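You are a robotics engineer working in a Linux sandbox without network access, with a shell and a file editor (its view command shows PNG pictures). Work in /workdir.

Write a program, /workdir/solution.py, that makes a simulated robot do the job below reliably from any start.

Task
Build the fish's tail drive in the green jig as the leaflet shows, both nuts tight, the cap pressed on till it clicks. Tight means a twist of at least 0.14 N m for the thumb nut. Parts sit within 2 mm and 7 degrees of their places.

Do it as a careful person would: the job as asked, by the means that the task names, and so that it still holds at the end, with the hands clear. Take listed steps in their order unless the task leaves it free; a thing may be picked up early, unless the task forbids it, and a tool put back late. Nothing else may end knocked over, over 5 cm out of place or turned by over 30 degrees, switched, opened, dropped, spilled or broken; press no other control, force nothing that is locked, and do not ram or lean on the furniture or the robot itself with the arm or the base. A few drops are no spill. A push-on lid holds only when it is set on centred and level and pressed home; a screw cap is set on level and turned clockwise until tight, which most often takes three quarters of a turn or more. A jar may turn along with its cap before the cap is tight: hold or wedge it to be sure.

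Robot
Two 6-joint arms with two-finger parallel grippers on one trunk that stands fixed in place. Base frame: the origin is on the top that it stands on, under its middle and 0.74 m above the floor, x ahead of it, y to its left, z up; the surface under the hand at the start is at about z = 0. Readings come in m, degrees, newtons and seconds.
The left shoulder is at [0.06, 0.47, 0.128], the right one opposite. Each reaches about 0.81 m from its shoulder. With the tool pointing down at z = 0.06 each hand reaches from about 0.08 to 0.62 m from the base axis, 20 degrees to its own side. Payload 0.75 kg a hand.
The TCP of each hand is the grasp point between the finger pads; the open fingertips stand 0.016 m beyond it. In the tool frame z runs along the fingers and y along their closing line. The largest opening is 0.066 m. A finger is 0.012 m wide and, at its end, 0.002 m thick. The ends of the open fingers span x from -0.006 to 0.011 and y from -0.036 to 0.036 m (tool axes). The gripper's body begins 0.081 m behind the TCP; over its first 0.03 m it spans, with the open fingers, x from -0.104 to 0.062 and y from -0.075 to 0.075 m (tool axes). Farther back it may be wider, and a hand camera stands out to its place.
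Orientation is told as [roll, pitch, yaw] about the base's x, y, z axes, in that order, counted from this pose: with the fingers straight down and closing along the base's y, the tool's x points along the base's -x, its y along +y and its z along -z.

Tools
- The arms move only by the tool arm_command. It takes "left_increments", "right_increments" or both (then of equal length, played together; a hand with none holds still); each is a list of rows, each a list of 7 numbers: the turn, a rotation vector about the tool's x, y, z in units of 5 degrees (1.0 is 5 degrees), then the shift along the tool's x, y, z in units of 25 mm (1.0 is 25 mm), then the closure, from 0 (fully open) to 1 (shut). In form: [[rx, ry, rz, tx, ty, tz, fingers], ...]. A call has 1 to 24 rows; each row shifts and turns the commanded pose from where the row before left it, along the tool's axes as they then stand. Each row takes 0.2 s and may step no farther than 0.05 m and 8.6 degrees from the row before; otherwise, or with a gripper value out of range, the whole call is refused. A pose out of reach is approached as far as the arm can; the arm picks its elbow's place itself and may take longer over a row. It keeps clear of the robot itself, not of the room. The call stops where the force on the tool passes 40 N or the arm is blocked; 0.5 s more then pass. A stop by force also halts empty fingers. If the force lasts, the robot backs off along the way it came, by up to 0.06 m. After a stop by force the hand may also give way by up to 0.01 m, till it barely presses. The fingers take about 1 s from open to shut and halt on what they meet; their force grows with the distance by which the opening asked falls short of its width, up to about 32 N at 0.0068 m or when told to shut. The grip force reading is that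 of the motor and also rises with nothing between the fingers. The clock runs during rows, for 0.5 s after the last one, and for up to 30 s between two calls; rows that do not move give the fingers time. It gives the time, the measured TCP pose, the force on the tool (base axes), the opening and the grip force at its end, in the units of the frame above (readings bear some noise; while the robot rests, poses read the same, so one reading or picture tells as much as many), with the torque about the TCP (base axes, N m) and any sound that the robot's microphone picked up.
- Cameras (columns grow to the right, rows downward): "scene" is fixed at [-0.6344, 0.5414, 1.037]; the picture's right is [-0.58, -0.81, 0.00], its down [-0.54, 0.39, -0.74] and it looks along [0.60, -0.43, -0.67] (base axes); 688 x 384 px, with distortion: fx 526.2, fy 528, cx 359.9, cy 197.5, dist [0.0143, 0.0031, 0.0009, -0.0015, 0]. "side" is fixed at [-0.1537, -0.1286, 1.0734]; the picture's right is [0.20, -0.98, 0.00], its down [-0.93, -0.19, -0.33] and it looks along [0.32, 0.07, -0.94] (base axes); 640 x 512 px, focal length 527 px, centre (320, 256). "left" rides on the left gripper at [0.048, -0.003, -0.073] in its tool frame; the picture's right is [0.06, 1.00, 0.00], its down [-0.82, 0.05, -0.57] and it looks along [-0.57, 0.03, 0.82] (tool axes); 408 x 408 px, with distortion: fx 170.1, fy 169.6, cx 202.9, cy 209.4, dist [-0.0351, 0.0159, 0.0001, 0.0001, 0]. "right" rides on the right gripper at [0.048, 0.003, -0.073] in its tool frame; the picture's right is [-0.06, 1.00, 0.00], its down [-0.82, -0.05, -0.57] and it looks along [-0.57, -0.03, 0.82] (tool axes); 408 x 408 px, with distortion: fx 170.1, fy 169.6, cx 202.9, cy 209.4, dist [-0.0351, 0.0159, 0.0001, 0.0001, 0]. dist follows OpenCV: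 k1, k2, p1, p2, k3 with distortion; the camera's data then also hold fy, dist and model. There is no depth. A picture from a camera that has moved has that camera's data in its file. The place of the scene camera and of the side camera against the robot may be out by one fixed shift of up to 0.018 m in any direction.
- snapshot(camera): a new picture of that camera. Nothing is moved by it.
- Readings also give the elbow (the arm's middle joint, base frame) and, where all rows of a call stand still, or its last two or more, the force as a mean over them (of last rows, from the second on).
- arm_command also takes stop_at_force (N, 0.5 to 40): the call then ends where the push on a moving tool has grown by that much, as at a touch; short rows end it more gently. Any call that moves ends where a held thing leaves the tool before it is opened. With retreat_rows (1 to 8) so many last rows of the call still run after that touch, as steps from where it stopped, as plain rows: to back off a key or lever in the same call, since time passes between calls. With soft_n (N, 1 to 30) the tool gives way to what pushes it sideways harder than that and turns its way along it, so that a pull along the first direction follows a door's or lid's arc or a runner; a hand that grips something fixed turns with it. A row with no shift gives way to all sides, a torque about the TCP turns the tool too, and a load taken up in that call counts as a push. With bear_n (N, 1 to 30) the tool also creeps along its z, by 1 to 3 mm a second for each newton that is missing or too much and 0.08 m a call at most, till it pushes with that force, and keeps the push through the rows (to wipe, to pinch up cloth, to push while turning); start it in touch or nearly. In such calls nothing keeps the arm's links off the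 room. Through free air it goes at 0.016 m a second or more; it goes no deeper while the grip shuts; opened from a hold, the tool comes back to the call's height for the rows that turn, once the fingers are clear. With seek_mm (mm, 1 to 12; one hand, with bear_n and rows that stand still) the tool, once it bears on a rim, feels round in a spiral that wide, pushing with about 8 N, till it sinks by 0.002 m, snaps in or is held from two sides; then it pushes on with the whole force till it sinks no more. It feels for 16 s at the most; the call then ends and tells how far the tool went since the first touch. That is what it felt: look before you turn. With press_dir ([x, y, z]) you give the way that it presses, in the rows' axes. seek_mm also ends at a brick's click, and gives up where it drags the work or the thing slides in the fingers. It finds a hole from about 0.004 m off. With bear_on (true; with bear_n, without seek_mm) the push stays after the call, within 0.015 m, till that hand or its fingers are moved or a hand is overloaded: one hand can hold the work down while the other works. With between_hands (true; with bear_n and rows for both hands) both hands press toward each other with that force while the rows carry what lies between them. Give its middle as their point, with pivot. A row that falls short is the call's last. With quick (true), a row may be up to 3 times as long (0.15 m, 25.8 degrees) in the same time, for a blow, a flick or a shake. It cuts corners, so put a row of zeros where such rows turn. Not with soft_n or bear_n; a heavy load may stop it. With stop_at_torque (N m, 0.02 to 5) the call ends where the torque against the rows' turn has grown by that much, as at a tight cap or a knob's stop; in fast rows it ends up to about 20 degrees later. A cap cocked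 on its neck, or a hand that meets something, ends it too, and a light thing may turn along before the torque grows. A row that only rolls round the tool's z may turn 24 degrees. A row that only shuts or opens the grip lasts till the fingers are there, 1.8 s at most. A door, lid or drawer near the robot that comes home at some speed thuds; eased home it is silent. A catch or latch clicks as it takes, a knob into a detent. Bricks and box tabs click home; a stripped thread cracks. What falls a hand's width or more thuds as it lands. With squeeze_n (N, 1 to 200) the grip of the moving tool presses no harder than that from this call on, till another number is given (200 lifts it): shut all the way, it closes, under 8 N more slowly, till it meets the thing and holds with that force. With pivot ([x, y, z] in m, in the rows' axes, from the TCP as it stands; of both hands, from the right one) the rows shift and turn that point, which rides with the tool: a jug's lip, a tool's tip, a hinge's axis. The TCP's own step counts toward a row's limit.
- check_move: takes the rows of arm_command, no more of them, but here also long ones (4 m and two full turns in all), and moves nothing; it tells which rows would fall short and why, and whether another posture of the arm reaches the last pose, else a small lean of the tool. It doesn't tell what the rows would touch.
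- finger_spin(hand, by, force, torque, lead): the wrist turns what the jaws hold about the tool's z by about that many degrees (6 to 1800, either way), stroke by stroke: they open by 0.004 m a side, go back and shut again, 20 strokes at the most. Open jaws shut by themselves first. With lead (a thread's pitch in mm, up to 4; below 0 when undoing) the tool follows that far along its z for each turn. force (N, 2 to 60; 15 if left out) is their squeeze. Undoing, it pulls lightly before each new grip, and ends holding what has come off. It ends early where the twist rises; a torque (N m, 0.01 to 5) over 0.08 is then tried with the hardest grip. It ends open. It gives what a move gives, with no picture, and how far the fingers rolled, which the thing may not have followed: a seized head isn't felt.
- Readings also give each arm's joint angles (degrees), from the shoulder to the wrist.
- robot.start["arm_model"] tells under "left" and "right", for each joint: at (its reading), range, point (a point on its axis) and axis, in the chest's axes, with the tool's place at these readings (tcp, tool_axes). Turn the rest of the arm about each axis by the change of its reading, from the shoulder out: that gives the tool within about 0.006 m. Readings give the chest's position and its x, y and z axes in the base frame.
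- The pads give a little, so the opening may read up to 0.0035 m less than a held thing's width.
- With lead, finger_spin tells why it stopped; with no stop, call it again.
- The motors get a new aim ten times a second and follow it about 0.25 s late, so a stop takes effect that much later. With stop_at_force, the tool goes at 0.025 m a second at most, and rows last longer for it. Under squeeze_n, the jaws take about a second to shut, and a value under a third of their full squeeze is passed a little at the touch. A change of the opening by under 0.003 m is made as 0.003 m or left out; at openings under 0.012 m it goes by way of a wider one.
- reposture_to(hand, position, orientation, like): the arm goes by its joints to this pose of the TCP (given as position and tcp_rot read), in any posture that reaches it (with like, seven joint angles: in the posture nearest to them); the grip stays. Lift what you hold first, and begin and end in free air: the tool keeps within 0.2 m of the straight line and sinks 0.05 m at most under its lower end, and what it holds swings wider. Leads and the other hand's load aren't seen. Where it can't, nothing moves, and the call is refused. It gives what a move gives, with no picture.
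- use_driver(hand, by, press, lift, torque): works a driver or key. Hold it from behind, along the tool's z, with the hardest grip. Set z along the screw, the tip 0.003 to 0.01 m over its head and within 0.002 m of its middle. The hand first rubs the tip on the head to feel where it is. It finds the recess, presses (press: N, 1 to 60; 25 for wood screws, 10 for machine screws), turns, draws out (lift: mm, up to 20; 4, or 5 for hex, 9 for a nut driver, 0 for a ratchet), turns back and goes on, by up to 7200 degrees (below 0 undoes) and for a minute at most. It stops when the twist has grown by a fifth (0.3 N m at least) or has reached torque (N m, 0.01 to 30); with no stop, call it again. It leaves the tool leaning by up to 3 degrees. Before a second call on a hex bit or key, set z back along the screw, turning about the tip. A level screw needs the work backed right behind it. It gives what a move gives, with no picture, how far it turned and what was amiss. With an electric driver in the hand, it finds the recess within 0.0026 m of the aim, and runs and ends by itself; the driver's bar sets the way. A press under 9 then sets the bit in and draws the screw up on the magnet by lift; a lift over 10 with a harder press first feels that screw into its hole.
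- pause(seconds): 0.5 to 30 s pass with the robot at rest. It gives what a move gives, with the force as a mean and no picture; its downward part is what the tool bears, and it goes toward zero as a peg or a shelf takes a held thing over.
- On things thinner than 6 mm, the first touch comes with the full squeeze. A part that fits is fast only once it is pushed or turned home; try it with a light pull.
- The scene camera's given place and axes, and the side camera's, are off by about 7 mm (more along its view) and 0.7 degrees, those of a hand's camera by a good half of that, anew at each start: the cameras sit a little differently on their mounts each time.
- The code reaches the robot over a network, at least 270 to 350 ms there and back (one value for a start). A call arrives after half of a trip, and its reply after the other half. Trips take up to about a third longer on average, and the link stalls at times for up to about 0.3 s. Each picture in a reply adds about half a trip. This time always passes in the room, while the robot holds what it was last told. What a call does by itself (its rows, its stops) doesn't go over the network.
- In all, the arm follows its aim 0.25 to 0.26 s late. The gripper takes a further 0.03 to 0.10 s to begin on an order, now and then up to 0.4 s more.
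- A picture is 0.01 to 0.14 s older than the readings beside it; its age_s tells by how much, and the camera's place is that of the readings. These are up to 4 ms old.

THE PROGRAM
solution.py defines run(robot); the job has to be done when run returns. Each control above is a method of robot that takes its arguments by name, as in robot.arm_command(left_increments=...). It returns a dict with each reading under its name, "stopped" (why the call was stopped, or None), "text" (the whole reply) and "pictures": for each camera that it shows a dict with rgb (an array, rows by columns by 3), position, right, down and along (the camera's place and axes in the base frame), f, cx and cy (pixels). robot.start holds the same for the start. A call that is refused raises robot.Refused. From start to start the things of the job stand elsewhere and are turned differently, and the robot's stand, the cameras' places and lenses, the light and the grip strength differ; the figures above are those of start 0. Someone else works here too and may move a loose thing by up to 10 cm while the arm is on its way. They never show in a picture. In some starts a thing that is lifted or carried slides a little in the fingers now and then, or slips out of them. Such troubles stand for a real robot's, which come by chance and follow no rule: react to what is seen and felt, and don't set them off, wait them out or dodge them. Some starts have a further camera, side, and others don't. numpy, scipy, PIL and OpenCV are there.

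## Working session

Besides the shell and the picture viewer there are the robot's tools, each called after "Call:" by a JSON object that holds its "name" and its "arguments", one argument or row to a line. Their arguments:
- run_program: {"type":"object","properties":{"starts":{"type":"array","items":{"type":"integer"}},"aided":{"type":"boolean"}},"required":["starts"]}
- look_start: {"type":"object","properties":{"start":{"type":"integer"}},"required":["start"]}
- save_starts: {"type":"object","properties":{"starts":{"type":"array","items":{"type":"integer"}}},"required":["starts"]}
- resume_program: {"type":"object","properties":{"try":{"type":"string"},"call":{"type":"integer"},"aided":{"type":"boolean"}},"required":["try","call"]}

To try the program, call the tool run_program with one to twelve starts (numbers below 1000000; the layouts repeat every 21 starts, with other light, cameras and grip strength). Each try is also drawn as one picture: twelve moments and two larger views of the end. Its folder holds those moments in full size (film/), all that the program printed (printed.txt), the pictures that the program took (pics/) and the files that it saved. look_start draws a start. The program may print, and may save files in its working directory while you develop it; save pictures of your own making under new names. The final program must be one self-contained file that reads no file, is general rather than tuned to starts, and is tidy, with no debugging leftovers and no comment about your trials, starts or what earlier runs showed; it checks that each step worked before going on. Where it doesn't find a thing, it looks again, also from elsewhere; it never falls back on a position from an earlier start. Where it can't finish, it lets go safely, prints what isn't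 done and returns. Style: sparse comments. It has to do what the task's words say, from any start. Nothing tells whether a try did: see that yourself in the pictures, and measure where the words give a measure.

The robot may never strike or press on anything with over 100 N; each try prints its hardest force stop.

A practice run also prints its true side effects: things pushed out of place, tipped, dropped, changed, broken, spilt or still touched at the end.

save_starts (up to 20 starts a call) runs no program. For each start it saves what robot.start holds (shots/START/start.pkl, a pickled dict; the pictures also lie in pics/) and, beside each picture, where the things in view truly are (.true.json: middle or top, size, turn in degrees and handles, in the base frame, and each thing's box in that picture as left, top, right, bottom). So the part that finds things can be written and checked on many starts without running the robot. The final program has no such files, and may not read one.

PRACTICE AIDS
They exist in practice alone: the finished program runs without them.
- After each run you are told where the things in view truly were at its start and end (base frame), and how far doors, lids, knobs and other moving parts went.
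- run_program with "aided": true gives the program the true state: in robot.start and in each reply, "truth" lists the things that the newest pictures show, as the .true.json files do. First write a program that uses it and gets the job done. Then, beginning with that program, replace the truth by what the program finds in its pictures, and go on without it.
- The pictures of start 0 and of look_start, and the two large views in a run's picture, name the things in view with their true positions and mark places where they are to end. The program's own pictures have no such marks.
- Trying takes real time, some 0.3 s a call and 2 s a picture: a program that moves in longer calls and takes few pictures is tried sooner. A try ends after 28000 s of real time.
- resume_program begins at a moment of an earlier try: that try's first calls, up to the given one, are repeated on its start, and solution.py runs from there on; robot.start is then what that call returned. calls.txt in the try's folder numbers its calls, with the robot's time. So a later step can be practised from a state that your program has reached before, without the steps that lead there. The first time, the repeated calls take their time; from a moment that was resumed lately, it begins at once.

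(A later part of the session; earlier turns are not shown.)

```bash
cd /workdir; cat src/a_geom.py src/b_mesh.py src/c_parts.py src/d_fit.py
```

```text
"""Builds the fish's tail drive in the green jig.

Every part is located by fitting a rendered model to pictures of the hand cameras. The same
fits calibrate the arms, and tell after each step whether the part has gone home.
"""
import copy

import cv2
import numpy as np
from scipy import sparse
from scipy.spatial.transform import Rotation

MM = 0.001
DEG = np.pi / 180
DOWN = np.diag([-1.0, 1.0, -1.0])
UP = np.array([0.0, 0.0, 1.0])


# ---------------------------------------------------------------- geometry

def turn(v):
    return cv2.Rodrigues(np.asarray(v, float))[0]


def turn_vector(R):
    return Rotation.from_matrix(R).as_rotvec()


def spin(angle):
    return turn([0, 0, angle])


def pose(R=None, p=(0, 0, 0)):
    T = np.eye(4)
    if R is not None:
        T[:3, :3] = R
    T[:3, 3] = p
    return T


def shift(x=0.0, y=0.0, z=0.0):
    return pose(None, (x, y, z))


def flat(x, y, z, yaw):
    return pose(spin(yaw), (x, y, z))


def inv(T):
    return pose(T[:3, :3].T, -T[:3, :3].T @ T[:3, 3])


def twist(v):
    return pose(turn(v[3:6]), v[:3])


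def untwist(T):
    return np.r_[T[:3, 3], turn_vector(T[:3, :3])]


def apply(T, points):
    return np.asarray(points, float) @ T[:3, :3].T + T[:3, 3]


def yaw_of(T):
    return np.arctan2(T[1, 0] - T[0, 1], T[0, 0] + T[1, 1])


def tilt_of(T):
    return np.arccos(np.clip(T[2, 2], -1, 1))


def wrap(angle, period=2 * np.pi):
    return (angle + period / 2) % period - period / 2


def norm(v):
    return float(np.linalg.norm(v))


def jacobian(function, x, step=1e-6):
    base = function(x)
    return base, np.stack([(function(x + step * e) - base) / step for e in np.eye(len(x))], -1)


# ---------------------------------------------------------------- meshes (sizes in mm)

class Mesh:
    """Quads, each with shading terms whose colours are fitted to the picture."""

    def __init__(self, paint):
        self.paint = paint
        self.faces, self.terms, self.paints = [], [], []

    def quad(self, group, corners, smooth=False):
        v = np.array(corners, float)
        n = np.cross(v[2] - v[0], v[3] - v[1])
        if norm(n) < 1e-9:
            return
        n /= norm(n)
        if smooth and abs(n[2]) < 0.95:
            terms = {(group, 'side'): 1.0, (group, 'x'): n[0], (group, 'y'): n[1]}
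        else:
            terms = {(group, *np.round(n * 1.4).astype(int).tolist()): 1.0}
        self.faces.append(v * MM)
        self.terms.append(terms)
        self.paints.append(self.paint)

    def band(self, group, lower, upper, smooth=False):
        for i in range(len(lower)):
            j = (i + 1) % len(lower)
            self.quad(group, [lower[i], lower[j], upper[j], upper[i]], smooth)

    def lid(self, group, loop):
        for i in range(1, len(loop) - 1, 2):
            self.quad(group, [loop[0], loop[i], loop[i + 1], loop[min(i + 2, len(loop) - 1)]])

    def loft(self, group, loops, smooth=False):
        for lower, upper in zip(loops, loops[1:]):
            self.band(group, lower, upper, smooth)
        self.lid(group, loops[-1])
        self.lid(group, loops[0][::-1])

    def box(self, group, x0, x1, y0, y1, z0, z1):
        (x0, x1), (y0, y1) = sorted((x0, x1)), sorted((y0, y1))
        outline = [(x0, y0), (x1, y0), (x1, y1), (x0, y1)]
        self.loft(group, [lift(outline, z0), lift(outline, z1)])

    def lathe(self, group, x, y, profile, n=16):
        self.loft(group, [lift(circle(r, n, x, y), z) for r, z in profile], True)

    def ring(self, group, outer, inner, z0, z1, smooth=True, walls=True):
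        if walls:
            self.band(group, lift(outer, z0), lift(outer, z1), smooth)
        self.band(group, lift(outer, z1), lift(inner, z1))
        self.band(group + ' bore', lift(inner, z1), lift(inner, z0), smooth)
        self.band(group, lift(inner, z0), lift(outer, z0))

    def pierced(self, group, length, width, height, holes):
        """A bar along x; each hole is (x, outline about that x)."""
        rim = [(-length / 2, -width / 2), (length / 2, -width / 2), (length / 2, width / 2), (-length / 2, width / 2)]
        self.band(group, lift(rim, 0), lift(rim, height))
        cuts = [-length / 2]
        for x, outline in holes:
            half = np.abs(outline).max() + 0.5
            cell = outline / np.abs(outline).max(1)[:, None] * [half, width / 2]
            self.ring(group, cell + [x, 0], outline + [x, 0], 0, height, len(outline) > 4, False)
            cuts += [x - half, x + half]
        cuts.append(length / 2)
        for x0, x1 in zip(cuts[::2], cuts[1::2]):
            self.quad(group, lift([(x0, -width / 2), (x1, -width / 2), (x1, width / 2), (x0, width / 2)], height))

    def finish(self):
        self.faces, self.paints = np.array(self.faces), np.array(self.paints)
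        self.keys = list(dict.fromkeys(k for terms in self.terms for k in terms))
        self.shading = np.array([[terms.get(k, 0.0) for k in self.keys] for terms in self.terms], np.float32)
        _, first, group = np.unique(self.shading, axis=0, return_index=True, return_inverse=True)
        self.alike = first[group.ravel()]
        corners = self.faces.reshape(-1, 3)
        self.low, self.high = corners.min(0), corners.max(0)
        self.points = np.unique(corners.round(4), axis=0)
        pitch = np.clip(norm(self.high - self.low) / 25, 3 * MM, 15 * MM)
        cloud = [self.points]
        for a, b, c, d in self.faces:
            u, v = (np.linspace(0, 1, int(max(norm(p - q), norm(r - s)) / pitch) + 2)[:, None]
                    for p, q, r, s in ((a, b, d, c), (a, d, b, c)))
            cloud.append(((a + u * (b - a)) * (1 - v[:, None]) + (d + u * (c - d)) * v[:, None]).reshape(-1, 3))
        cloud = np.concatenate(cloud)
        self.cloud = cloud[np.unique(np.round(cloud / pitch), axis=0, return_index=True)[1]]
        return self


def lift(outline, z):
    return np.c_[np.asarray(outline, float), np.full(len(outline), float(z))]


def circle(r, n, x=0.0, y=0.0):
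    a = np.arange(n) * 2 * np.pi / n
    r = r / np.cos(np.pi / n) ** (2 / 3)
    return np.c_[x + r * np.cos(a), y + r * np.sin(a)]


def toothed(root, tip, teeth, first=0, count=None):
    steps = np.arange(first, first + (count or teeth))[:, None] + [-0.32, -0.15, 0.15, 0.32]
    a = steps.ravel() * 2 * np.pi / teeth
    return np.tile([root, tip, tip, root], len(steps))[:, None] * np.c_[np.cos(a), np.sin(a)]


def shrunk(outline, r):
    return r * outline / np.linalg.norm(outline, axis=1)[:, None]


def finger_mesh(side):
    # height, front edge, back edge, inner face, outer face
    levels = [(-84.1, 15.4, -24.6, 10.1, 25.0), (-59.4, 19.4, -18.7, 7.55, 25.0), (-57.2, 24.4, -23.7, 7.3, 25.0),
              (-54.1, 26.7, -25.9, 7.0, 25.6), (-50.6, 27.5, -25.9, 6.63, 25.5), (-47.0, 27.3, -24.7, 6.27, 24.9),
              (-43.5, 23.4, -23.3, 5.9, 24.3), (-38.9, 19.1, -21.5, 5.44, 25.95), (15.8, 8.42, -1.57, -0.18, 1.59)]
    loops = [lift([(front, side * inner), (front, side * outer), (back, side * outer), (back, side * inner)][::side], z)
             for z, front, back, inner, outer in levels]
    m = Mesh('black')
    for i, (lower, upper) in enumerate(zip(loops, loops[1:])):
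        for k in range(4):
            m.quad('inner' if k == 3 else f'rim {i}', [lower[k], lower[(k + 1) % 4], upper[(k + 1) % 4], upper[k]])
    m.lid('tip', loops[-1])
    return m.finish()


FINGERS = [finger_mesh(1), finger_mesh(-1)]


# ---------------------------------------------------------------- rendering and model fitting

class View:
    """An undistorted picture."""

    def __init__(self, picture, blur=0.7):
        self.f, self.cx, self.cy = (float(picture[k]) for k in ('f', 'cx', 'cy'))
        rgb = np.asarray(picture['rgb'])[:, :, :3].astype(np.float32)
        self.h, self.w = rgb.shape[:2]
        ideal = np.array([[self.f, 0, self.cx], [0, self.f, self.cy], [0, 0, 1]])
        real = ideal.copy()
        real[1, 1] = picture.get('fy', self.f)
        maps = cv2.initUndistortRectifyMap(real, np.asarray(picture.get('dist', np.zeros(5)), float), None,
                                           ideal, (self.w, self.h), cv2.CV_32FC1)
        self.rgb = cv2.remap(rgb, *maps, cv2.INTER_CUBIC, borderMode=cv2.BORDER_REPLICATE)
        axes = np.array([picture['right'], picture['down'], picture['along']], float).T
        u, _, vt = np.linalg.svd(axes)
        self.given = pose(u @ vt, picture['position'])
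        self.blur, self.maps = blur, {}

    def project(self, points):
        points = np.asarray(points, float)
        return points[..., :2] / np.maximum(points[..., 2:], 1e-3) * self.f + [self.cx, self.cy]

    def ray(self, u, v):
        return np.array([(u - self.cx) / self.f, (v - self.cy) / self.f, 1.0])

    def window(self, points, margin):
        points = points[points[:, 2] > 0.01]
        if not len(points):
            return None
        uv = self.project(points)
        x0, y0 = np.maximum(np.floor(uv.min(0) - margin), 0).astype(int)
        x1, y1 = np.minimum(np.ceil(uv.max(0) + margin), [self.w, self.h]).astype(int)
        return (x0, y0, x1 - x0, y1 - y0) if min(x1 - x0, y1 - y0) > 4 else None


def spread(counts):
    owner = np.repeat(np.arange(len(counts)), counts)
    return owner, np.arange(len(owner)) - np.repeat(np.cumsum(counts) - counts, counts)


def raster(view, quads, window, fine):
    """Index of the nearest quad (0 for none, else index + 1) and inverse depth, at `fine` samples a pixel."""
    w, h = int(window[2] * fine), int(window[3] * fine)
    step = 1 / (fine * view.f)
    x0 = (window[0] - 0.5 - view.cx) / view.f + step / 2
    y0 = (window[1] - 0.5 - view.cy) / view.f + step / 2
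    normal = np.cross(quads[:, 2] - quads[:, 0], quads[:, 3] - quads[:, 1])
    offset = (normal * quads[:, 0]).sum(1)
    shown = np.flatnonzero((offset < -1e-13) & (quads[:, :, 2].max(1) > 0.005))
    q, plane = quads[shown], normal[shown] / offset[shown, None]
    rows = (q[:, :, 1] / np.maximum(q[:, :, 2], 1e-6) - y0) / step
    behind = q[:, :, 2].min(1) < 0.001
    top = np.where(behind, 0, np.ceil(rows.min(1)).clip(0, h)).astype(int)
    end = np.where(behind, h, (np.floor(rows.max(1)) + 1).clip(0, h)).astype(int)
    face, row = spread(np.maximum(end - top, 0))
    row += top[face]
    y = y0 + row * step
    edges = np.cross(np.roll(q, -1, 1), q)[face]
    a, rest = edges[:, :, 0], edges[:, :, 1] * y[:, None] + edges[:, :, 2]
    a = np.where(np.abs(a) < 1e-20, 1e-20, a)
    bound = np.where(np.abs(edges).sum(2) > 0, (-rest / a - x0) / step, -1.0)
    left = np.ceil(np.where(a > 0, bound, -1).max(1)).clip(0, w).astype(int)
    right = (np.floor(np.where(a < 0, bound, w).min(1)) + 1).clip(0, w).astype(int)
    counts = np.maximum(right - left, 0)
    run = np.arange(counts.sum()) - np.repeat(np.cumsum(counts) - counts, counts)
    near = plane[face, 0] * (x0 + left * step) + plane[face, 1] * y + plane[face, 2]
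    start = (np.clip(near * 2 ** 24, 0, 2 ** 40).astype(np.int64) << 14) + shown[face] + 1
    slope = np.clip(plane[face, 0] * step * 2 ** 24, -2 ** 30, 2 ** 30).astype(np.int64) << 14
    buffer = np.zeros(w * h, np.int64)
    np.maximum.at(buffer, np.repeat(row * w + left, counts) + run,
                  np.repeat(start, counts) + np.repeat(slope, counts) * run)
    buffer = buffer.reshape(h, w)
    return (buffer & 0x3FFF).astype(np.int32), (buffer >> 14).astype(np.float32) / 2 ** 24


def smooth(image, sigma):
    if sigma < 0.2:
        return image
    return cv2.GaussianBlur(image, (0, 0), sigma, borderType=cv2.BORDER_REPLICATE).reshape(image.shape)


class Match:
    """Compares the edges of rendered bodies, each a (mesh, pose in the camera), with a picture."""

    def __init__(self, view, bodies, window, scale=1, fine=3):
        self.view, self.bodies, self.scale, self.fine = view, bodies, scale, fine
        x0, y0 = window[:2]
        self.w, self.h = w, h = max(window[2] // scale, 1), max(window[3] // scale, 1)
        self.window = (x0, y0, w * scale, h * scale)
        quads = np.concatenate([apply(T, mesh.faces) for mesh, T in bodies])
        index, self.nearness = raster(view, quads, self.window, fine / scale + 1e-9)
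        starts = np.cumsum([1] + [len(mesh.faces) for mesh, _ in bodies])
        self.alike = np.concatenate([[0]] + [mesh.alike + k for (mesh, _), k in zip(bodies, starts)]).astype(np.int32)
        self.index = self.alike[index]
        self.owner = np.r_[-1, np.repeat(np.arange(len(bodies)), [len(mesh.faces) for mesh, _ in bodies])]
        self.shading = sparse.block_diag([np.zeros((1, 1))] + [m.shading for m, _ in bodies], 'csr', np.float32)
        self.picture = cv2.resize(view.rgb[y0:y0 + h * scale, x0:x0 + w * scale], (w, h),
                                  interpolation=cv2.INTER_AREA)
        self.sigma = np.hypot(view.blur / scale, 0.5)
        self.edges = self.find_edges()
        marks = np.zeros(h * w, np.uint8)
        for edge in self.edges:
            marks[edge[0]] = 1
        self.used = np.flatnonzero(cv2.dilate(marks.reshape(h, w), np.ones((5, 5), np.uint8)))
        self.solve_colours()

    def find_edges(self):
        found = []
        for axis, (dy, dx) in enumerate(((0, 1), (1, 0))):
            rows, cols = self.index.shape
            y, x = np.nonzero(self.index[:rows - dy, :cols - dx] != self.index[dy:, dx:])
            a, b = self.index[y, x], self.index[y + dy, x + dx]
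            na, nb = self.nearness[y, x], self.nearness[y + dy, x + dx]
            owner = self.owner[np.where(na > nb, a, b)]
            u = (x + 0.5 + dx / 2) * self.scale / self.fine + self.window[0] - 0.5
            v = (y + 0.5 + dy / 2) * self.scale / self.fine + self.window[1] - 0.5
            cell = y // self.fine * self.w + x // self.fine
            across = (x + dx) // self.fine + (y + dy) // self.fine * self.w
            found.append((cell, across, a, b, owner, (u - self.view.cx) / self.view.f,
                          (v - self.view.cy) / self.view.f, np.maximum(na, nb), axis))
        return found

    def band_pass(self, image, sigma):
        low = smooth(image, sigma)
        return (low - smooth(low, 1.6)).reshape(self.w * self.h, -1)[self.used]

    def coverage(self):
        n = self.fine
        by_pixel = self.index.reshape(self.h, n, self.w, n).transpose(0, 2, 1, 3).ravel()
        return sparse.csr_matrix((np.full(len(by_pixel), 1 / n ** 2, np.float32), by_pixel,
                                  np.arange(0, len(by_pixel) + 1, n * n)), (self.w * self.h, len(self.owner)))

    def solve_colours(self):
        self.seen = self.band_pass(self.picture, 0.5)
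        self.colours = np.zeros((len(self.owner), 3), np.float32)
        self.error, self.weight, self.noise = self.seen, np.ones(len(self.used), np.float32), 1.0
        self.cover = self.coverage()
        terms = (self.cover @ self.shading).tocsc()
        present = np.flatnonzero(np.diff(terms.indptr))
        if not len(present) or len(self.used) < 20:
            return
        basis = self.band_pass(terms[:, present].toarray(order='C').reshape(self.h, self.w, -1), self.sigma)
        for _ in range(3):
            weighted = basis.T * self.weight
            solution = np.linalg.solve(weighted @ basis + 0.01 * np.eye(len(present)), weighted @ self.seen)
            self.error = self.seen - basis @ solution.astype(np.float32)
            power = (self.error ** 2).mean(1)
            self.noise = max(float(np.sqrt(np.median(power))) * 1.3, 0.15)
            local = np.zeros(self.h * self.w, np.float32)
            local[self.used] = power
            local = smooth(local.reshape(self.h, self.w), 1.2).ravel()[self.used]
            self.weight = 1 / (1 + local / (2 * self.noise) ** 2)
        self.colours = (self.shading[:, present] @ solution).astype(np.float32)

    def slopes(self, body):
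        """Change of the band-passed rendering with a twist of that body in the camera frame."""
        total = np.zeros((self.h * self.w, 18), np.float32)
        for cell, across, a, b, owner, x, y, near, axis in self.edges:
            k = np.flatnonzero(owner == body)
            x, y, near, zero = x[k], y[k], near[k], np.zeros(len(k))
            flow = ([near, zero, -x * near, -x * y, 1 + x * x, -y] if axis == 0 else
                    [zero, near, -y * near, -1 - y * y, x * y, x])
            jump = (self.colours[a[k]] - self.colours[b[k]]) * (self.view.f / self.scale / self.fine / 2)
            change = (jump[:, :, None] * np.stack(flow, 1)[:, None, :]).reshape(-1, 18).astype(np.float32)
            both = sparse.csc_matrix((np.ones(2 * len(k), np.float32), np.c_[cell[k], across[k]].ravel(),
                                      np.arange(0, 2 * len(k) + 1, 2)), (self.h * self.w, len(k)))
            total += both @ change
        return self.band_pass(total.reshape(self.h, self.w, 18), self.sigma).reshape(-1, 6)

    def mask(self, body):
        return (self.cover @ (self.owner == body).astype(np.float32)).reshape(self.h, self.w)

    def gain(self):
        """Edge energy that the rendering explains."""
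        return float((self.seen ** 2).sum() - (self.error ** 2).sum())

    def share(self, body):
        """Part of the edge energy along that body's edges that the rendering explains."""
        near = np.zeros(self.h * self.w, np.float32)
        for edge in self.edges:
            near[edge[0][edge[4] == body]] = 1
        near = cv2.dilate(near.reshape(self.h, self.w), np.ones((3, 3), np.uint8)).ravel()[self.used]
        return float(1 - (near @ (self.error ** 2).sum(1) + 1) / (near @ (self.seen ** 2).sum(1) + 1))


class Shot:
    """A view, the meshes in it, and their poses in the camera as a function of the unknowns."""

    def __init__(self, view, meshes, poses, framed=(0,), limit=None):
        self.view, self.meshes, self.poses, self.framed, self.limit = view, meshes, poses, framed, limit

    def match(self, x, scale=1, window=None):
        placed = self.poses(x)
        window = window or self.frame(x, scale)
        if window is None:
            return None
        fine = 4 if window[2] * window[3] < 12000 * scale ** 2 else 3
        return Match(self.view, list(zip(self.meshes, placed)), window, scale, fine)

    def frame(self, x, scale=1):
        placed = self.poses(x)
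        points = np.concatenate([apply(placed[i], self.meshes[i].points) for i in self.framed])
        window = self.view.window(points, 5 * scale + 2)
        if window and self.limit:
            x0, y0 = np.maximum(window[:2], self.limit[:2])
            x1, y1 = np.minimum(np.add(window[:2], window[2:]), np.add(self.limit[:2], self.limit[2:]))
            window = (x0, y0, x1 - x0, y1 - y0) if min(x1 - x0, y1 - y0) > 4 else None
        return window

    def equations(self, x, scale):
        self.last = match = self.match(x, scale)
        if match is None or len(match.used) < 20:
            return 0.0, 0.0
        placed = self.poses(x)
        moved = [self.poses(x + 1e-6 * e) for e in np.eye(len(x))]
        J = np.zeros((3 * len(match.used), len(x)), np.float32)
        for body, T in enumerate(placed):
            D = np.array([m[body] @ inv(T) - np.eye(4) for m in moved]) / 1e-6
            chain = np.stack([D[:, 0, 3], D[:, 1, 3], D[:, 2, 3], D[:, 2, 1], D[:, 0, 2], D[:, 1, 0]])
            if np.abs(chain).max() > 1e-4:
                J += match.slopes(body) @ chain.astype(np.float32)
        # Neighbouring pixels and the three colours are far from independent.
        weighted = J.T * (np.repeat(match.weight, 3) / (match.noise ** 2 * 40))
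        return (weighted @ J).astype(float), (weighted @ match.error.ravel()).astype(float)


def fit(shots, sigma, start=None, scales=(2, 1), rounds=8):
    """Gauss-Newton for unknowns with a prior of zero and the given spread; gives them and their information."""
    sigma = np.asarray(sigma, float)
    prior = np.diag(sigma ** -2.0) if sigma.ndim == 1 else np.linalg.inv(sigma)
    x = np.zeros(len(sigma)) if start is None else np.array(start, float)
    H = np.zeros_like(prior)
    for scale in scales:
        for _ in range(rounds):
            parts = [shot.equations(x, scale) for shot in shots]
            H = sum(p[0] for p in parts) + np.zeros_like(prior)
            step = np.linalg.solve(H + prior, sum(p[1] for p in parts) - prior @ x)
            x = x + 1.2 * step
            if step @ (H + prior) @ step < (0.5 if scale == scales[-1] else 3.0):
                break
    return x, H
```

```bash
cd /workdir; cat src/e_search.py src/f_chain.py src/g_arm.py
```

```text
# ---------------------------------------------------------------- search by colour

# Limits of warmth, greenness and lightness against the table; each rises over its first and falls over its last pair.
PAINTS = {
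    'green': ((-0.3, -0.2, 0.25, 0.4), (0.08, 0.2, 8, 9), (-9, -8, 8, 9)),
    'grey': ((0.04, 0.1, 0.26, 0.36), (-0.14, -0.1, 0.02, 0.05), (-2.0, -1.6, -0.15, 0.0)),
    'black': ((-0.2, -0.1, 0.3, 0.45), (-0.15, -0.1, 0.06, 0.1), (-9, -8, -0.75, -0.4)),
    'white': ((0.1, 0.2, 0.4, 0.5), (-0.08, -0.05, 0.06, 0.09), (-0.9, -0.45, 8, 9)),
    'steel': ((0.02, 0.08, 0.35, 0.5), (-0.14, -0.1, 0.04, 0.08), (-1.6, -1.2, 8, 9)),
    'red': ((0.2, 0.45, 8, 9), (-9, -8, -0.22, -0.1), (-9, -8, 8, 9)),
    'blue': ((-9, -8, -0.35, -0.12), (-9, -8, 0.03, 0.08), (-9, -8, 8, 9)),
    'brass': ((0.25, 0.55, 8, 9), (0.06, 0.14, 8, 9), (-9, -8, 8, 9)),
    'wood': ((0.3, 0.5, 1.0, 1.25), (-0.07, -0.02, 0.09, 0.14), (-9, -8, 8, 9)),
    'orange': ((0.65, 0.95, 8, 9), (-0.3, -0.22, 8, 9), (-9, -8, 8, 9)),
}
GLOSSY = ('steel', 'brass', 'orange')


def tones(rgb):
    r, g, b = np.moveaxis(np.log(np.maximum(rgb, 0) + 8), -1, 0)
    return np.stack([r - b, g - (r + b) / 2, g], -1)


def table_tone(views):
    """The commonest pale tone on the working area."""
    samples = []
    for view in views:
        v, u = np.mgrid[4:view.h:4, 4:view.w:4].reshape(2, -1)
        rays = np.c_[(u - view.cx) / view.f, (v - view.cy) / view.f, np.ones(len(u))] @ view.pose[:3, :3].T
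        spot = view.pose[:3, 3] - rays * view.pose[2, 3] / np.minimum(rays[:, 2:], -1e-3)
        tone = tones(smooth(view.rgb, 1.5)[v, u])
        samples.append(tone[(np.abs(spot[:, 0] - 0.18) < 0.18) & (np.abs(spot[:, 1]) < 0.42)
                            & (tone[:, 2] > 4.1) & (tone[:, 0] < 0.12) & (np.abs(tone[:, 1] - 0.03) < 0.08)])
    samples = np.concatenate(samples)
    middle = np.median(samples, 0)
    for _ in range(3):
        middle = np.median(samples[np.abs(samples[:, 0] - middle[0]) < 0.04], 0)
    return middle


def paint_map(view, paint):
    if paint not in view.maps:
        tone = tones(smooth(view.rgb, 0.6)) - view.table
        found = np.prod([np.interp(tone[..., i], limits, (0, 1, 1, 0)) for i, limits in enumerate(PAINTS[paint])], 0)
        if paint in GLOSSY:
            found = np.maximum(found, (view.rgb[..., 0] > 238) & (tone[..., 2] > 0.2))
        view.maps[paint] = found.astype(np.float32)
    return view.maps[paint]


class Plan:
    """A view turned to look straight down, so that a level at the given height is true to scale."""

    def __init__(self, view, centre, height, reach, step):
        self.step, self.height, self.size = step, height, int(2 * reach / step) + 1
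        self.corner = np.array([centre[0] - reach, centre[1] + reach])
        eye = view.pose[:3, 3]
        self.camera = inv(pose(np.diag([1.0, -1.0, -1.0]), eye))
        self.f = (eye[2] - height) / step
        self.cx, self.cy = (eye[0] - self.corner[0]) / step, (self.corner[1] - eye[1]) / step
        v, u = np.mgrid[:self.size, :self.size]
        local = apply(inv(view.pose), self.place(u, v))
        self.lookup = np.where(local[..., 2:] > 0.01, view.project(local), -9).clip(-9, 9999).astype(np.float32)
        self.view, self.maps = view, {}
        self.valid = self.warp(view.free)

    def place(self, u, v):
        return np.stack([self.corner[0] + u * self.step, self.corner[1] - v * self.step, 0 * u + self.height], -1)

    def warp(self, image):
        return cv2.remap(image, self.lookup, None, cv2.INTER_LINEAR)

    def paint(self, paint):
        if paint not in self.maps:
            self.maps[paint] = self.warp(paint_map(self.view, paint) * self.view.free)
        return self.maps[paint]

    def score(self, mesh, T, reach):
        """Best likeness of the mesh's coloured outline when slid by up to reach, and the pose there."""
        local = apply(self.camera @ T, mesh.points)
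        uv = local[:, :2] / np.maximum(local[:, 2:], 0.02) * self.f + [self.cx, self.cy]
        n = int(reach / self.step) + 1
        (x0, y0), (x1, y1) = np.maximum(uv.min(0) - 4, n).astype(int), np.minimum(uv.max(0) + 5, self.size - n).astype(int)
        if min(x1 - x0, y1 - y0) < 4:
            return -1.0, T
        index, _ = raster(self, apply(self.camera @ T, mesh.faces), (x0, y0, x1 - x0, y1 - y0), 1)
        cut = np.s_[y0 - n:y1 + n, x0 - n:x1 + n]
        total = weights = 0
        for paint in np.unique(mesh.paints):
            inside = np.r_[False, mesh.paints == paint][index].astype(np.float32)
            if paint not in PAINTS or inside.sum() < 3:
                continue
            around = cv2.dilate(inside, np.ones((7, 7), np.uint8)) - inside
            (a, seen_a), (b, seen_b) = ([cv2.matchTemplate(image[cut], mask, cv2.TM_CCORR) / (mask.sum() + 1e-3)
                                         for image in (self.paint(paint), self.valid)] for mask in (inside, around))
            weight = inside.sum() ** 0.25
            total = total + weight * (a / np.maximum(seen_a, 0.7) - b / np.maximum(seen_b, 0.3))
            weights += weight
        if not weights:
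            return -1.0, T
        _, best, _, (u, v) = cv2.minMaxLoc(total / weights)
        return best, shift((u - n) * self.step, (n - v) * self.step) @ T


def search(view, mesh, guess, reach, sweep):
    """Slides the mesh within reach and turns it within the sweep; gives (score, pose) of its best few places."""
    size = norm(mesh.high[:2] - mesh.low[:2])
    step = max(size / 70, 0.6 * norm(view.pose[:3, 3] - guess[:3, 3]) / view.f)
    points = apply(guess, mesh.points)
    height = np.median(points[:, 2]) if size < 0.06 else points[:, 2].min() + 0.005
    eye = view.pose[:3, 3]
    shadow = eye + (points - eye) * (eye[2] - height) / np.maximum(eye[2] - points[:, 2:], 0.03)
    span = min(np.linalg.norm(shadow[:, :2] - guess[:2, 3], axis=1).max() * 1.3, 0.35)
    plan = Plan(view, guess[:2, 3], height, span + 2 * reach + 8 * step, step)
    count = int(np.ceil(sweep / (12 * DEG)))
    turns = (np.arange(count) - (count - 1) / 2) * sweep / count if count else [0.0]
    tried = sorted((plan.score(mesh, guess @ flat(0, 0, 0, a), reach) for a in turns), key=lambda t: -t[0])
    found = []
    for score, T in tried:
        if len(found) < 2 and all(abs(wrap(yaw_of(T) - yaw_of(other))) > 40 * DEG for _, other in found):
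            for angle in (6 * DEG, 3 * DEG, 1.5 * DEG) if count else (0.0,):
                score, T = max((plan.score(mesh, T @ flat(0, 0, 0, a), 4 * step) for a in {0.0, angle, -angle}),
                               key=lambda t: t[0])
            found.append((score, T))
    return sorted(found, key=lambda t: -t[0])


def painted(view, meshes):
    """The view reduced to the meshes' paints; fits to it converge from far off."""
    plain = copy.copy(view)
    plain.rgb = np.zeros_like(view.rgb)
    for i, paint in enumerate(sorted({p for mesh in meshes for p in mesh.paints.tolist()} & set(PAINTS))):
        plain.rgb[..., i % 3] += 100 * paint_map(view, paint) * view.free
    return plain


# ---------------------------------------------------------------- kinematics

JOINTS = [0, 1, 3, 4, 5, 6]


def pointing_down(position, yaw):
    return pose(spin(yaw) @ DOWN, position)


def heading(T):
    return yaw_of(T[:3, :3] @ DOWN)


class Chain:
    def __init__(self, model, chest):
        self.rest = np.array(model['at'])[JOINTS] * DEG
        self.limits = np.array(model['range'])[JOINTS].T * DEG
        self.points = np.array(model['point'])[JOINTS] + [0, 0, chest[2]]
        self.axes = np.array(model['axis'])[JOINTS]
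        self.axes /= np.linalg.norm(self.axes, axis=1)[:, None]
        u, _, vt = np.linalg.svd(np.array(model['tool_axes']).T)
        self.end = pose(u @ vt, np.add(model['tcp'], [0, 0, chest[2]]))
        self.base = self.points[1]

    def links(self, q):
        """The tool's pose, and the direction and a point of each joint's axis."""
        R, t, axes, points = np.eye(3), np.zeros(3), [], []
        for axis, point, angle in zip(self.axes, self.points, q - self.rest):
            axes.append(R @ axis)
            points.append(R @ point + t)
            R = R @ turn(axis * angle)
            t = points[-1] - R @ point
        return pose(R, t) @ self.end, np.array(axes), np.array(points)

    def tool(self, q):
        return self.links(q)[0]

    def torques(self, q):
        """Gravity's torque on each joint."""
        T, axes, points = self.links(q)
        masses = [(1, 0.8, 0.3 * points[1] + 0.7 * points[2]), (2, 0.35, 0.5 * (points[2] + points[3])),
                  (3, 0.4, 0.5 * (points[3] + points[4])), (4, 0.8, 0.6 * points[4] + 0.4 * T[:3, 3])]
        levers = np.array([sum((m * (c - points[j]) for link, m, c in masses if link >= j), np.zeros(3))
                           for j in range(6)])
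        return 9.81 * (axes[:, 1] * levers[:, 0] - axes[:, 0] * levers[:, 1])

    def refine(self, goal, q):
        q = np.array(q, float)
        for _ in range(30):
            T, axes, points = self.links(q)
            error = np.r_[goal[:3, 3] - T[:3, 3], cv2.Rodrigues(goal[:3, :3] @ T[:3, :3].T)[0].ravel()]
            if norm(error) < 2e-5:
                return q
            J = np.vstack([np.cross(axes, T[:3, 3] - points).T, axes.T])
            step = np.linalg.solve(J.T @ J + 1e-7 * np.eye(6), J.T @ error)
            q += step * min(1, 0.5 / np.abs(step).max())
        return None

    def solve(self, goal, margin=3 * DEG):
        """Joint angles for a pose with the elbow up and the wrist bent down, or None."""
        wrist = goal[:3, 3] - norm(self.end[:3, 3] - self.points[4]) * goal[:3, 2] - self.base
        if norm(wrist) > norm(self.points[2] - self.base) + norm(self.points[4] - self.points[2]) - 0.008:
            return None
        q = np.array([np.arctan2(wrist[1], wrist[0]) * self.axes[0, 2], 0.2, 1.4, 0, 1.54, 0])
        x_axis = self.tool(q)[:3, :3].T @ goal[:3, 0]
        q[5] = np.arctan2(x_axis[1], x_axis[0]) * (self.axes[5] @ self.end[:3, 2])
        q = self.refine(goal, q)
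        if q is None:
            return None
        q[5] = wrap(q[5])
        return q if self.allows(q, margin) and q[4] > 15 * DEG else None

    def allows(self, q, margin=2 * DEG):
        return bool(np.all(q > self.limits[0] + margin) and np.all(q < self.limits[1] - margin))


# ---------------------------------------------------------------- arms

OPEN = 66 * MM
# Spread of an arm's errors: joint offsets, joint sag for each N m, and the tool's pose on the wrist.
ARM_ERRORS = np.r_[np.array([1.5, 1.5, 1.5, 3, 3, 3, 0.001, 0.1, 0.2, 0.7, 0.7, 0.001]) * DEG,
                   np.array([0.5, 0.4, 1.0]) * MM, np.full(3, 0.2 * DEG)]


class Trouble(Exception):
    """A step did not work out."""


class Arm:
    """Tracks the pose an arm was told to hold, and the pose at which its tool truly is."""

    def __init__(self, rig, hand):
        self.rig, self.hand = rig, hand
        start = rig.robot.start
        self.chain = Chain(start['arm_model'][hand], start['chest position'])
        self.errors, self.play = np.zeros(18), np.zeros((2, 6))
        self.take(start)
        self.mount, self.blur, self.table = inv(self.read) @ View(start['pictures'][hand]).given, 0.8, None
        self.closure, self.load = 1 - min(self.gap / OPEN, 1), None
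        self.lose_aim()

    def take(self, reply):
        angles = Rotation.from_euler('xyz', reply[self.hand + '_tcp_rot'], degrees=True)
        self.read = pose(angles.as_matrix() @ DOWN, reply[self.hand + '_position'])
        q = np.array(reply[self.hand + '_joint angles'])[JOINTS] * DEG
        exact = self.chain.refine(self.read, q)
        self.q = exact if exact is not None and np.abs(exact - q).max() < DEG else q
        self.gap = reply[self.hand + '_finger_gap']
        self.force = np.array(reply[self.hand + '_ft_force'])

    def true(self, q, errors=None):
        errors = self.errors if errors is None else errors
        return self.chain.tool(q + errors[:6] + errors[6:12] * self.chain.torques(q)) @ twist(errors[12:])

    @property
    def tool(self):
        return self.true(self.q)

    def joints(self, goal, near=None):
        """The readings at which the tool truly has that pose, or None."""
        goal = goal @ inv(twist(self.errors[12:]))
        q = self.chain.solve(goal) if near is None else self.chain.refine(goal, near + self.errors[:6])
        if q is None:
            return None
        q = q - self.errors[:6] - self.errors[6:12] * self.chain.torques(q)
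        return q if self.chain.allows(q) else None

    def lag(self, q, direction):
        """How far each joint's aim leads its reading when it moves that way, or is best left at rest (0)."""
        load = self.chain.torques(q)[1]
        middle = np.array([0, -0.12 - 0.125 * load, -0.45, 0, 0, 0]) * DEG + self.play.mean(0)
        width = np.array([0.14, 0.15 + 0.08 * abs(load), 0.42, 0.18, 0.22, 0.25]) * DEG
        return middle + direction * (width + (self.play[1] - self.play[0]) / 2)

    def lose_aim(self):
        self.aim_q = self.q + self.lag(self.q, 0)
        self.aim, self.synced = self.chain.tool(self.aim_q), False

    def sync(self):
        """Makes the aim known again; for free air only."""
        if not self.synced:
            self.aim_q = self.q + self.lag(self.q, 0)
            self.aim = self.chain.tool(self.aim_q)
            angles = Rotation.from_matrix(self.aim[:3, :3] @ DOWN).as_euler('xyz', degrees=True)
            self.rig.call('reposture_to', hand=self.hand, position=self.aim[:3, 3].tolist(),
                          orientation=angles.tolist(), like=np.insert(self.q / DEG, 2, 0).tolist())
            self.synced = True

    def rows(self, aims):
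        rows, last = [], self.aim
        for q in aims:
            T = self.chain.tool(q)
            step = untwist(inv(last) @ T)
            rows.append([*(step[3:] / (5 * DEG)).tolist(), *(step[:3] / 0.025).tolist(), float(self.closure)])
            last = T
        return rows

    def send(self, aims, **options):
        """One row for each set of joint aims."""
        for first in range(0, len(aims), 24):
            batch = aims[first:first + 24]
            reply = self.rig.call('arm_command', **{self.hand + '_increments': self.rows(batch)}, **options)
            fault = reply['stopped'] or next((key for key in reply if 'out of reach' in key), None)
            if fault:
                self.lose_aim()
                raise Trouble(f'the {self.hand} arm stopped: {fault}')
            self.aim_q, self.aim = batch[-1], self.chain.tool(batch[-1])

    def paced(self, aims, speed):
        """Rows along joint aims that start and end gently."""
        aims = np.array([self.aim_q, *aims])
        aims = np.concatenate([np.linspace(a, b, int(np.abs(b - a).max() / (4 * DEG)) + 2)[:-1]
                               for a, b in zip(aims, aims[1:])] + [aims[-1:]])
        tools = [self.chain.tool(q) for q in aims]
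        steps = [untwist(inv(a) @ b) for a, b in zip(tools, tools[1:])]
        times = np.cumsum([0] + [max(norm(s[:3]) / (0.2 * speed), norm(s[3:]) / (7.5 * DEG), 1e-9) for s in steps])
        count = int(np.ceil(times[-1])) + (2 if times[-1] > 1 else 0)
        paces = np.minimum(np.minimum(np.arange(count) + 1, count - np.arange(count)) * 0.36, 1)
        at = np.cumsum(paces) / paces.sum() * times[-1]
        return list(np.stack([np.interp(at, times, column) for column in aims.T], 1))

    def follow(self, path, speed=0.15):
        """Moves through joint readings, leading each joint by its play, and comes to rest."""
        aims, last = [], self.q
        for q in path:
            aims.append(q + self.lag(q, np.clip((q - last) / (0.1 * DEG), -1, 1)))
            last = q
        first = self.q + self.lag(self.q, np.clip((path[0] - self.q) / (0.3 * DEG), -1, 1))
        self.send([first] + self.paced([first] + aims, speed) + [aims[-1], last + self.lag(last, 0)])

    def line(self, goal):
        """Joint readings along a straight line to the goal, or None."""
        here, q, path = self.tool, self.q, []
        step = np.r_[goal[:3, 3] - here[:3, 3], turn_vector(goal[:3, :3] @ here[:3, :3].T)]
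        count = int(max(norm(step[:3]) / 0.015, norm(step[3:]) / (5 * DEG))) + 1
        for part in np.arange(1, count + 1) / count:
            q = self.joints(pose(turn(step[3:] * part) @ here[:3, :3], here[:3, 3] + step[:3] * part), q)
            if q is None:
                return None
            path.append(q)
        return path

    def straight(self, goal, speed=0.06):
        path = self.line(goal)
        if path is None:
            raise Trouble(f'out of the {self.hand} arm\'s reach')
        self.follow(path, speed)

    def miss(self, goal):
        here = self.tool
        return np.r_[goal[:3, 3] - here[:3, 3], turn_vector(goal[:3, :3] @ here[:3, :3].T)]

    def nudge(self, goal, slack):
        """One step of as few joints as will do; learns their play from what they did."""
        T, axes, points = self.chain.links(self.q)
        J = np.vstack([np.cross(axes, T[:3, 3] - points).T, axes.T]) / slack[:, None]
        miss = self.miss(goal) / slack
        # A joint that is moved at all lands some hundredths of a degree off.
        doubt = ((J * 0.045 * DEG) ** 2).sum(0)
        options = []
        for pick in range(1, 64):
            used = (pick >> np.arange(6)) & 1 > 0
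            step = np.zeros(6)
            step[used] = np.linalg.lstsq(J[:, used], miss, rcond=None)[0]
            options.append((norm(J @ step - miss) ** 2 + (doubt + 0.01) @ used, pick, step))
        step = min(options)[2]
        before, direction = self.q, np.sign(step)
        rest = before + step + self.lag(before, 0)
        push = before + step + self.lag(before, direction)
        if not direction[1]:
            # Changes of aim under a millimetre are ignored, unless they come with a larger one.
            push[1] += 0.25 * DEG
        self.send(self.paced([push], 0.03) + [push, push, rest])
        over = self.q - before - step
        stuck = np.abs(self.q - before) < 0.02 * DEG
        for j in np.flatnonzero(direction):
            change = np.clip(-0.8 * over[j], -0.15 * DEG, 0.15 * DEG) + stuck[j] * direction[j] * 0.04 * DEG
            side = int(direction[j] > 0)
            self.play[side, j] = np.clip(self.play[side, j] + change, -0.5 * DEG, 0.5 * DEG)

    def settle(self, goal, across=0.3 * MM, height=0.6 * MM, tilt=0.5 * DEG, yaw=0.5 * DEG, rounds=6):
        slack = np.array([across, across, height, tilt, tilt, yaw])
        for _ in range(rounds):
            if norm(self.miss(goal) / slack) < 1.2:
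                return True
            self.nudge(goal, slack)
        return norm(self.miss(goal) / slack) < 1.2

    def set_gap(self, gap, **options):
        self.closure = float(np.clip(1 - gap / OPEN, 0, 1))
        self.send([self.aim_q] * 2, **options)


class Rig:
    """The robot's two arms."""

    def __init__(self, robot):
        self.robot, self.reply = robot, robot.start
        self.arms = [Arm(self, hand) for hand in ('left', 'right')]

    def call(self, control, **arguments):
        try:
            self.reply = getattr(self.robot, control)(**arguments)
        except self.robot.Refused as refusal:
            raise Trouble(f'{control} was refused: {refusal}') from None
        for arm in self.arms:
            arm.take(self.reply)
        return self.reply

    def other(self, arm):
        return self.arms[arm is self.arms[0]]
```

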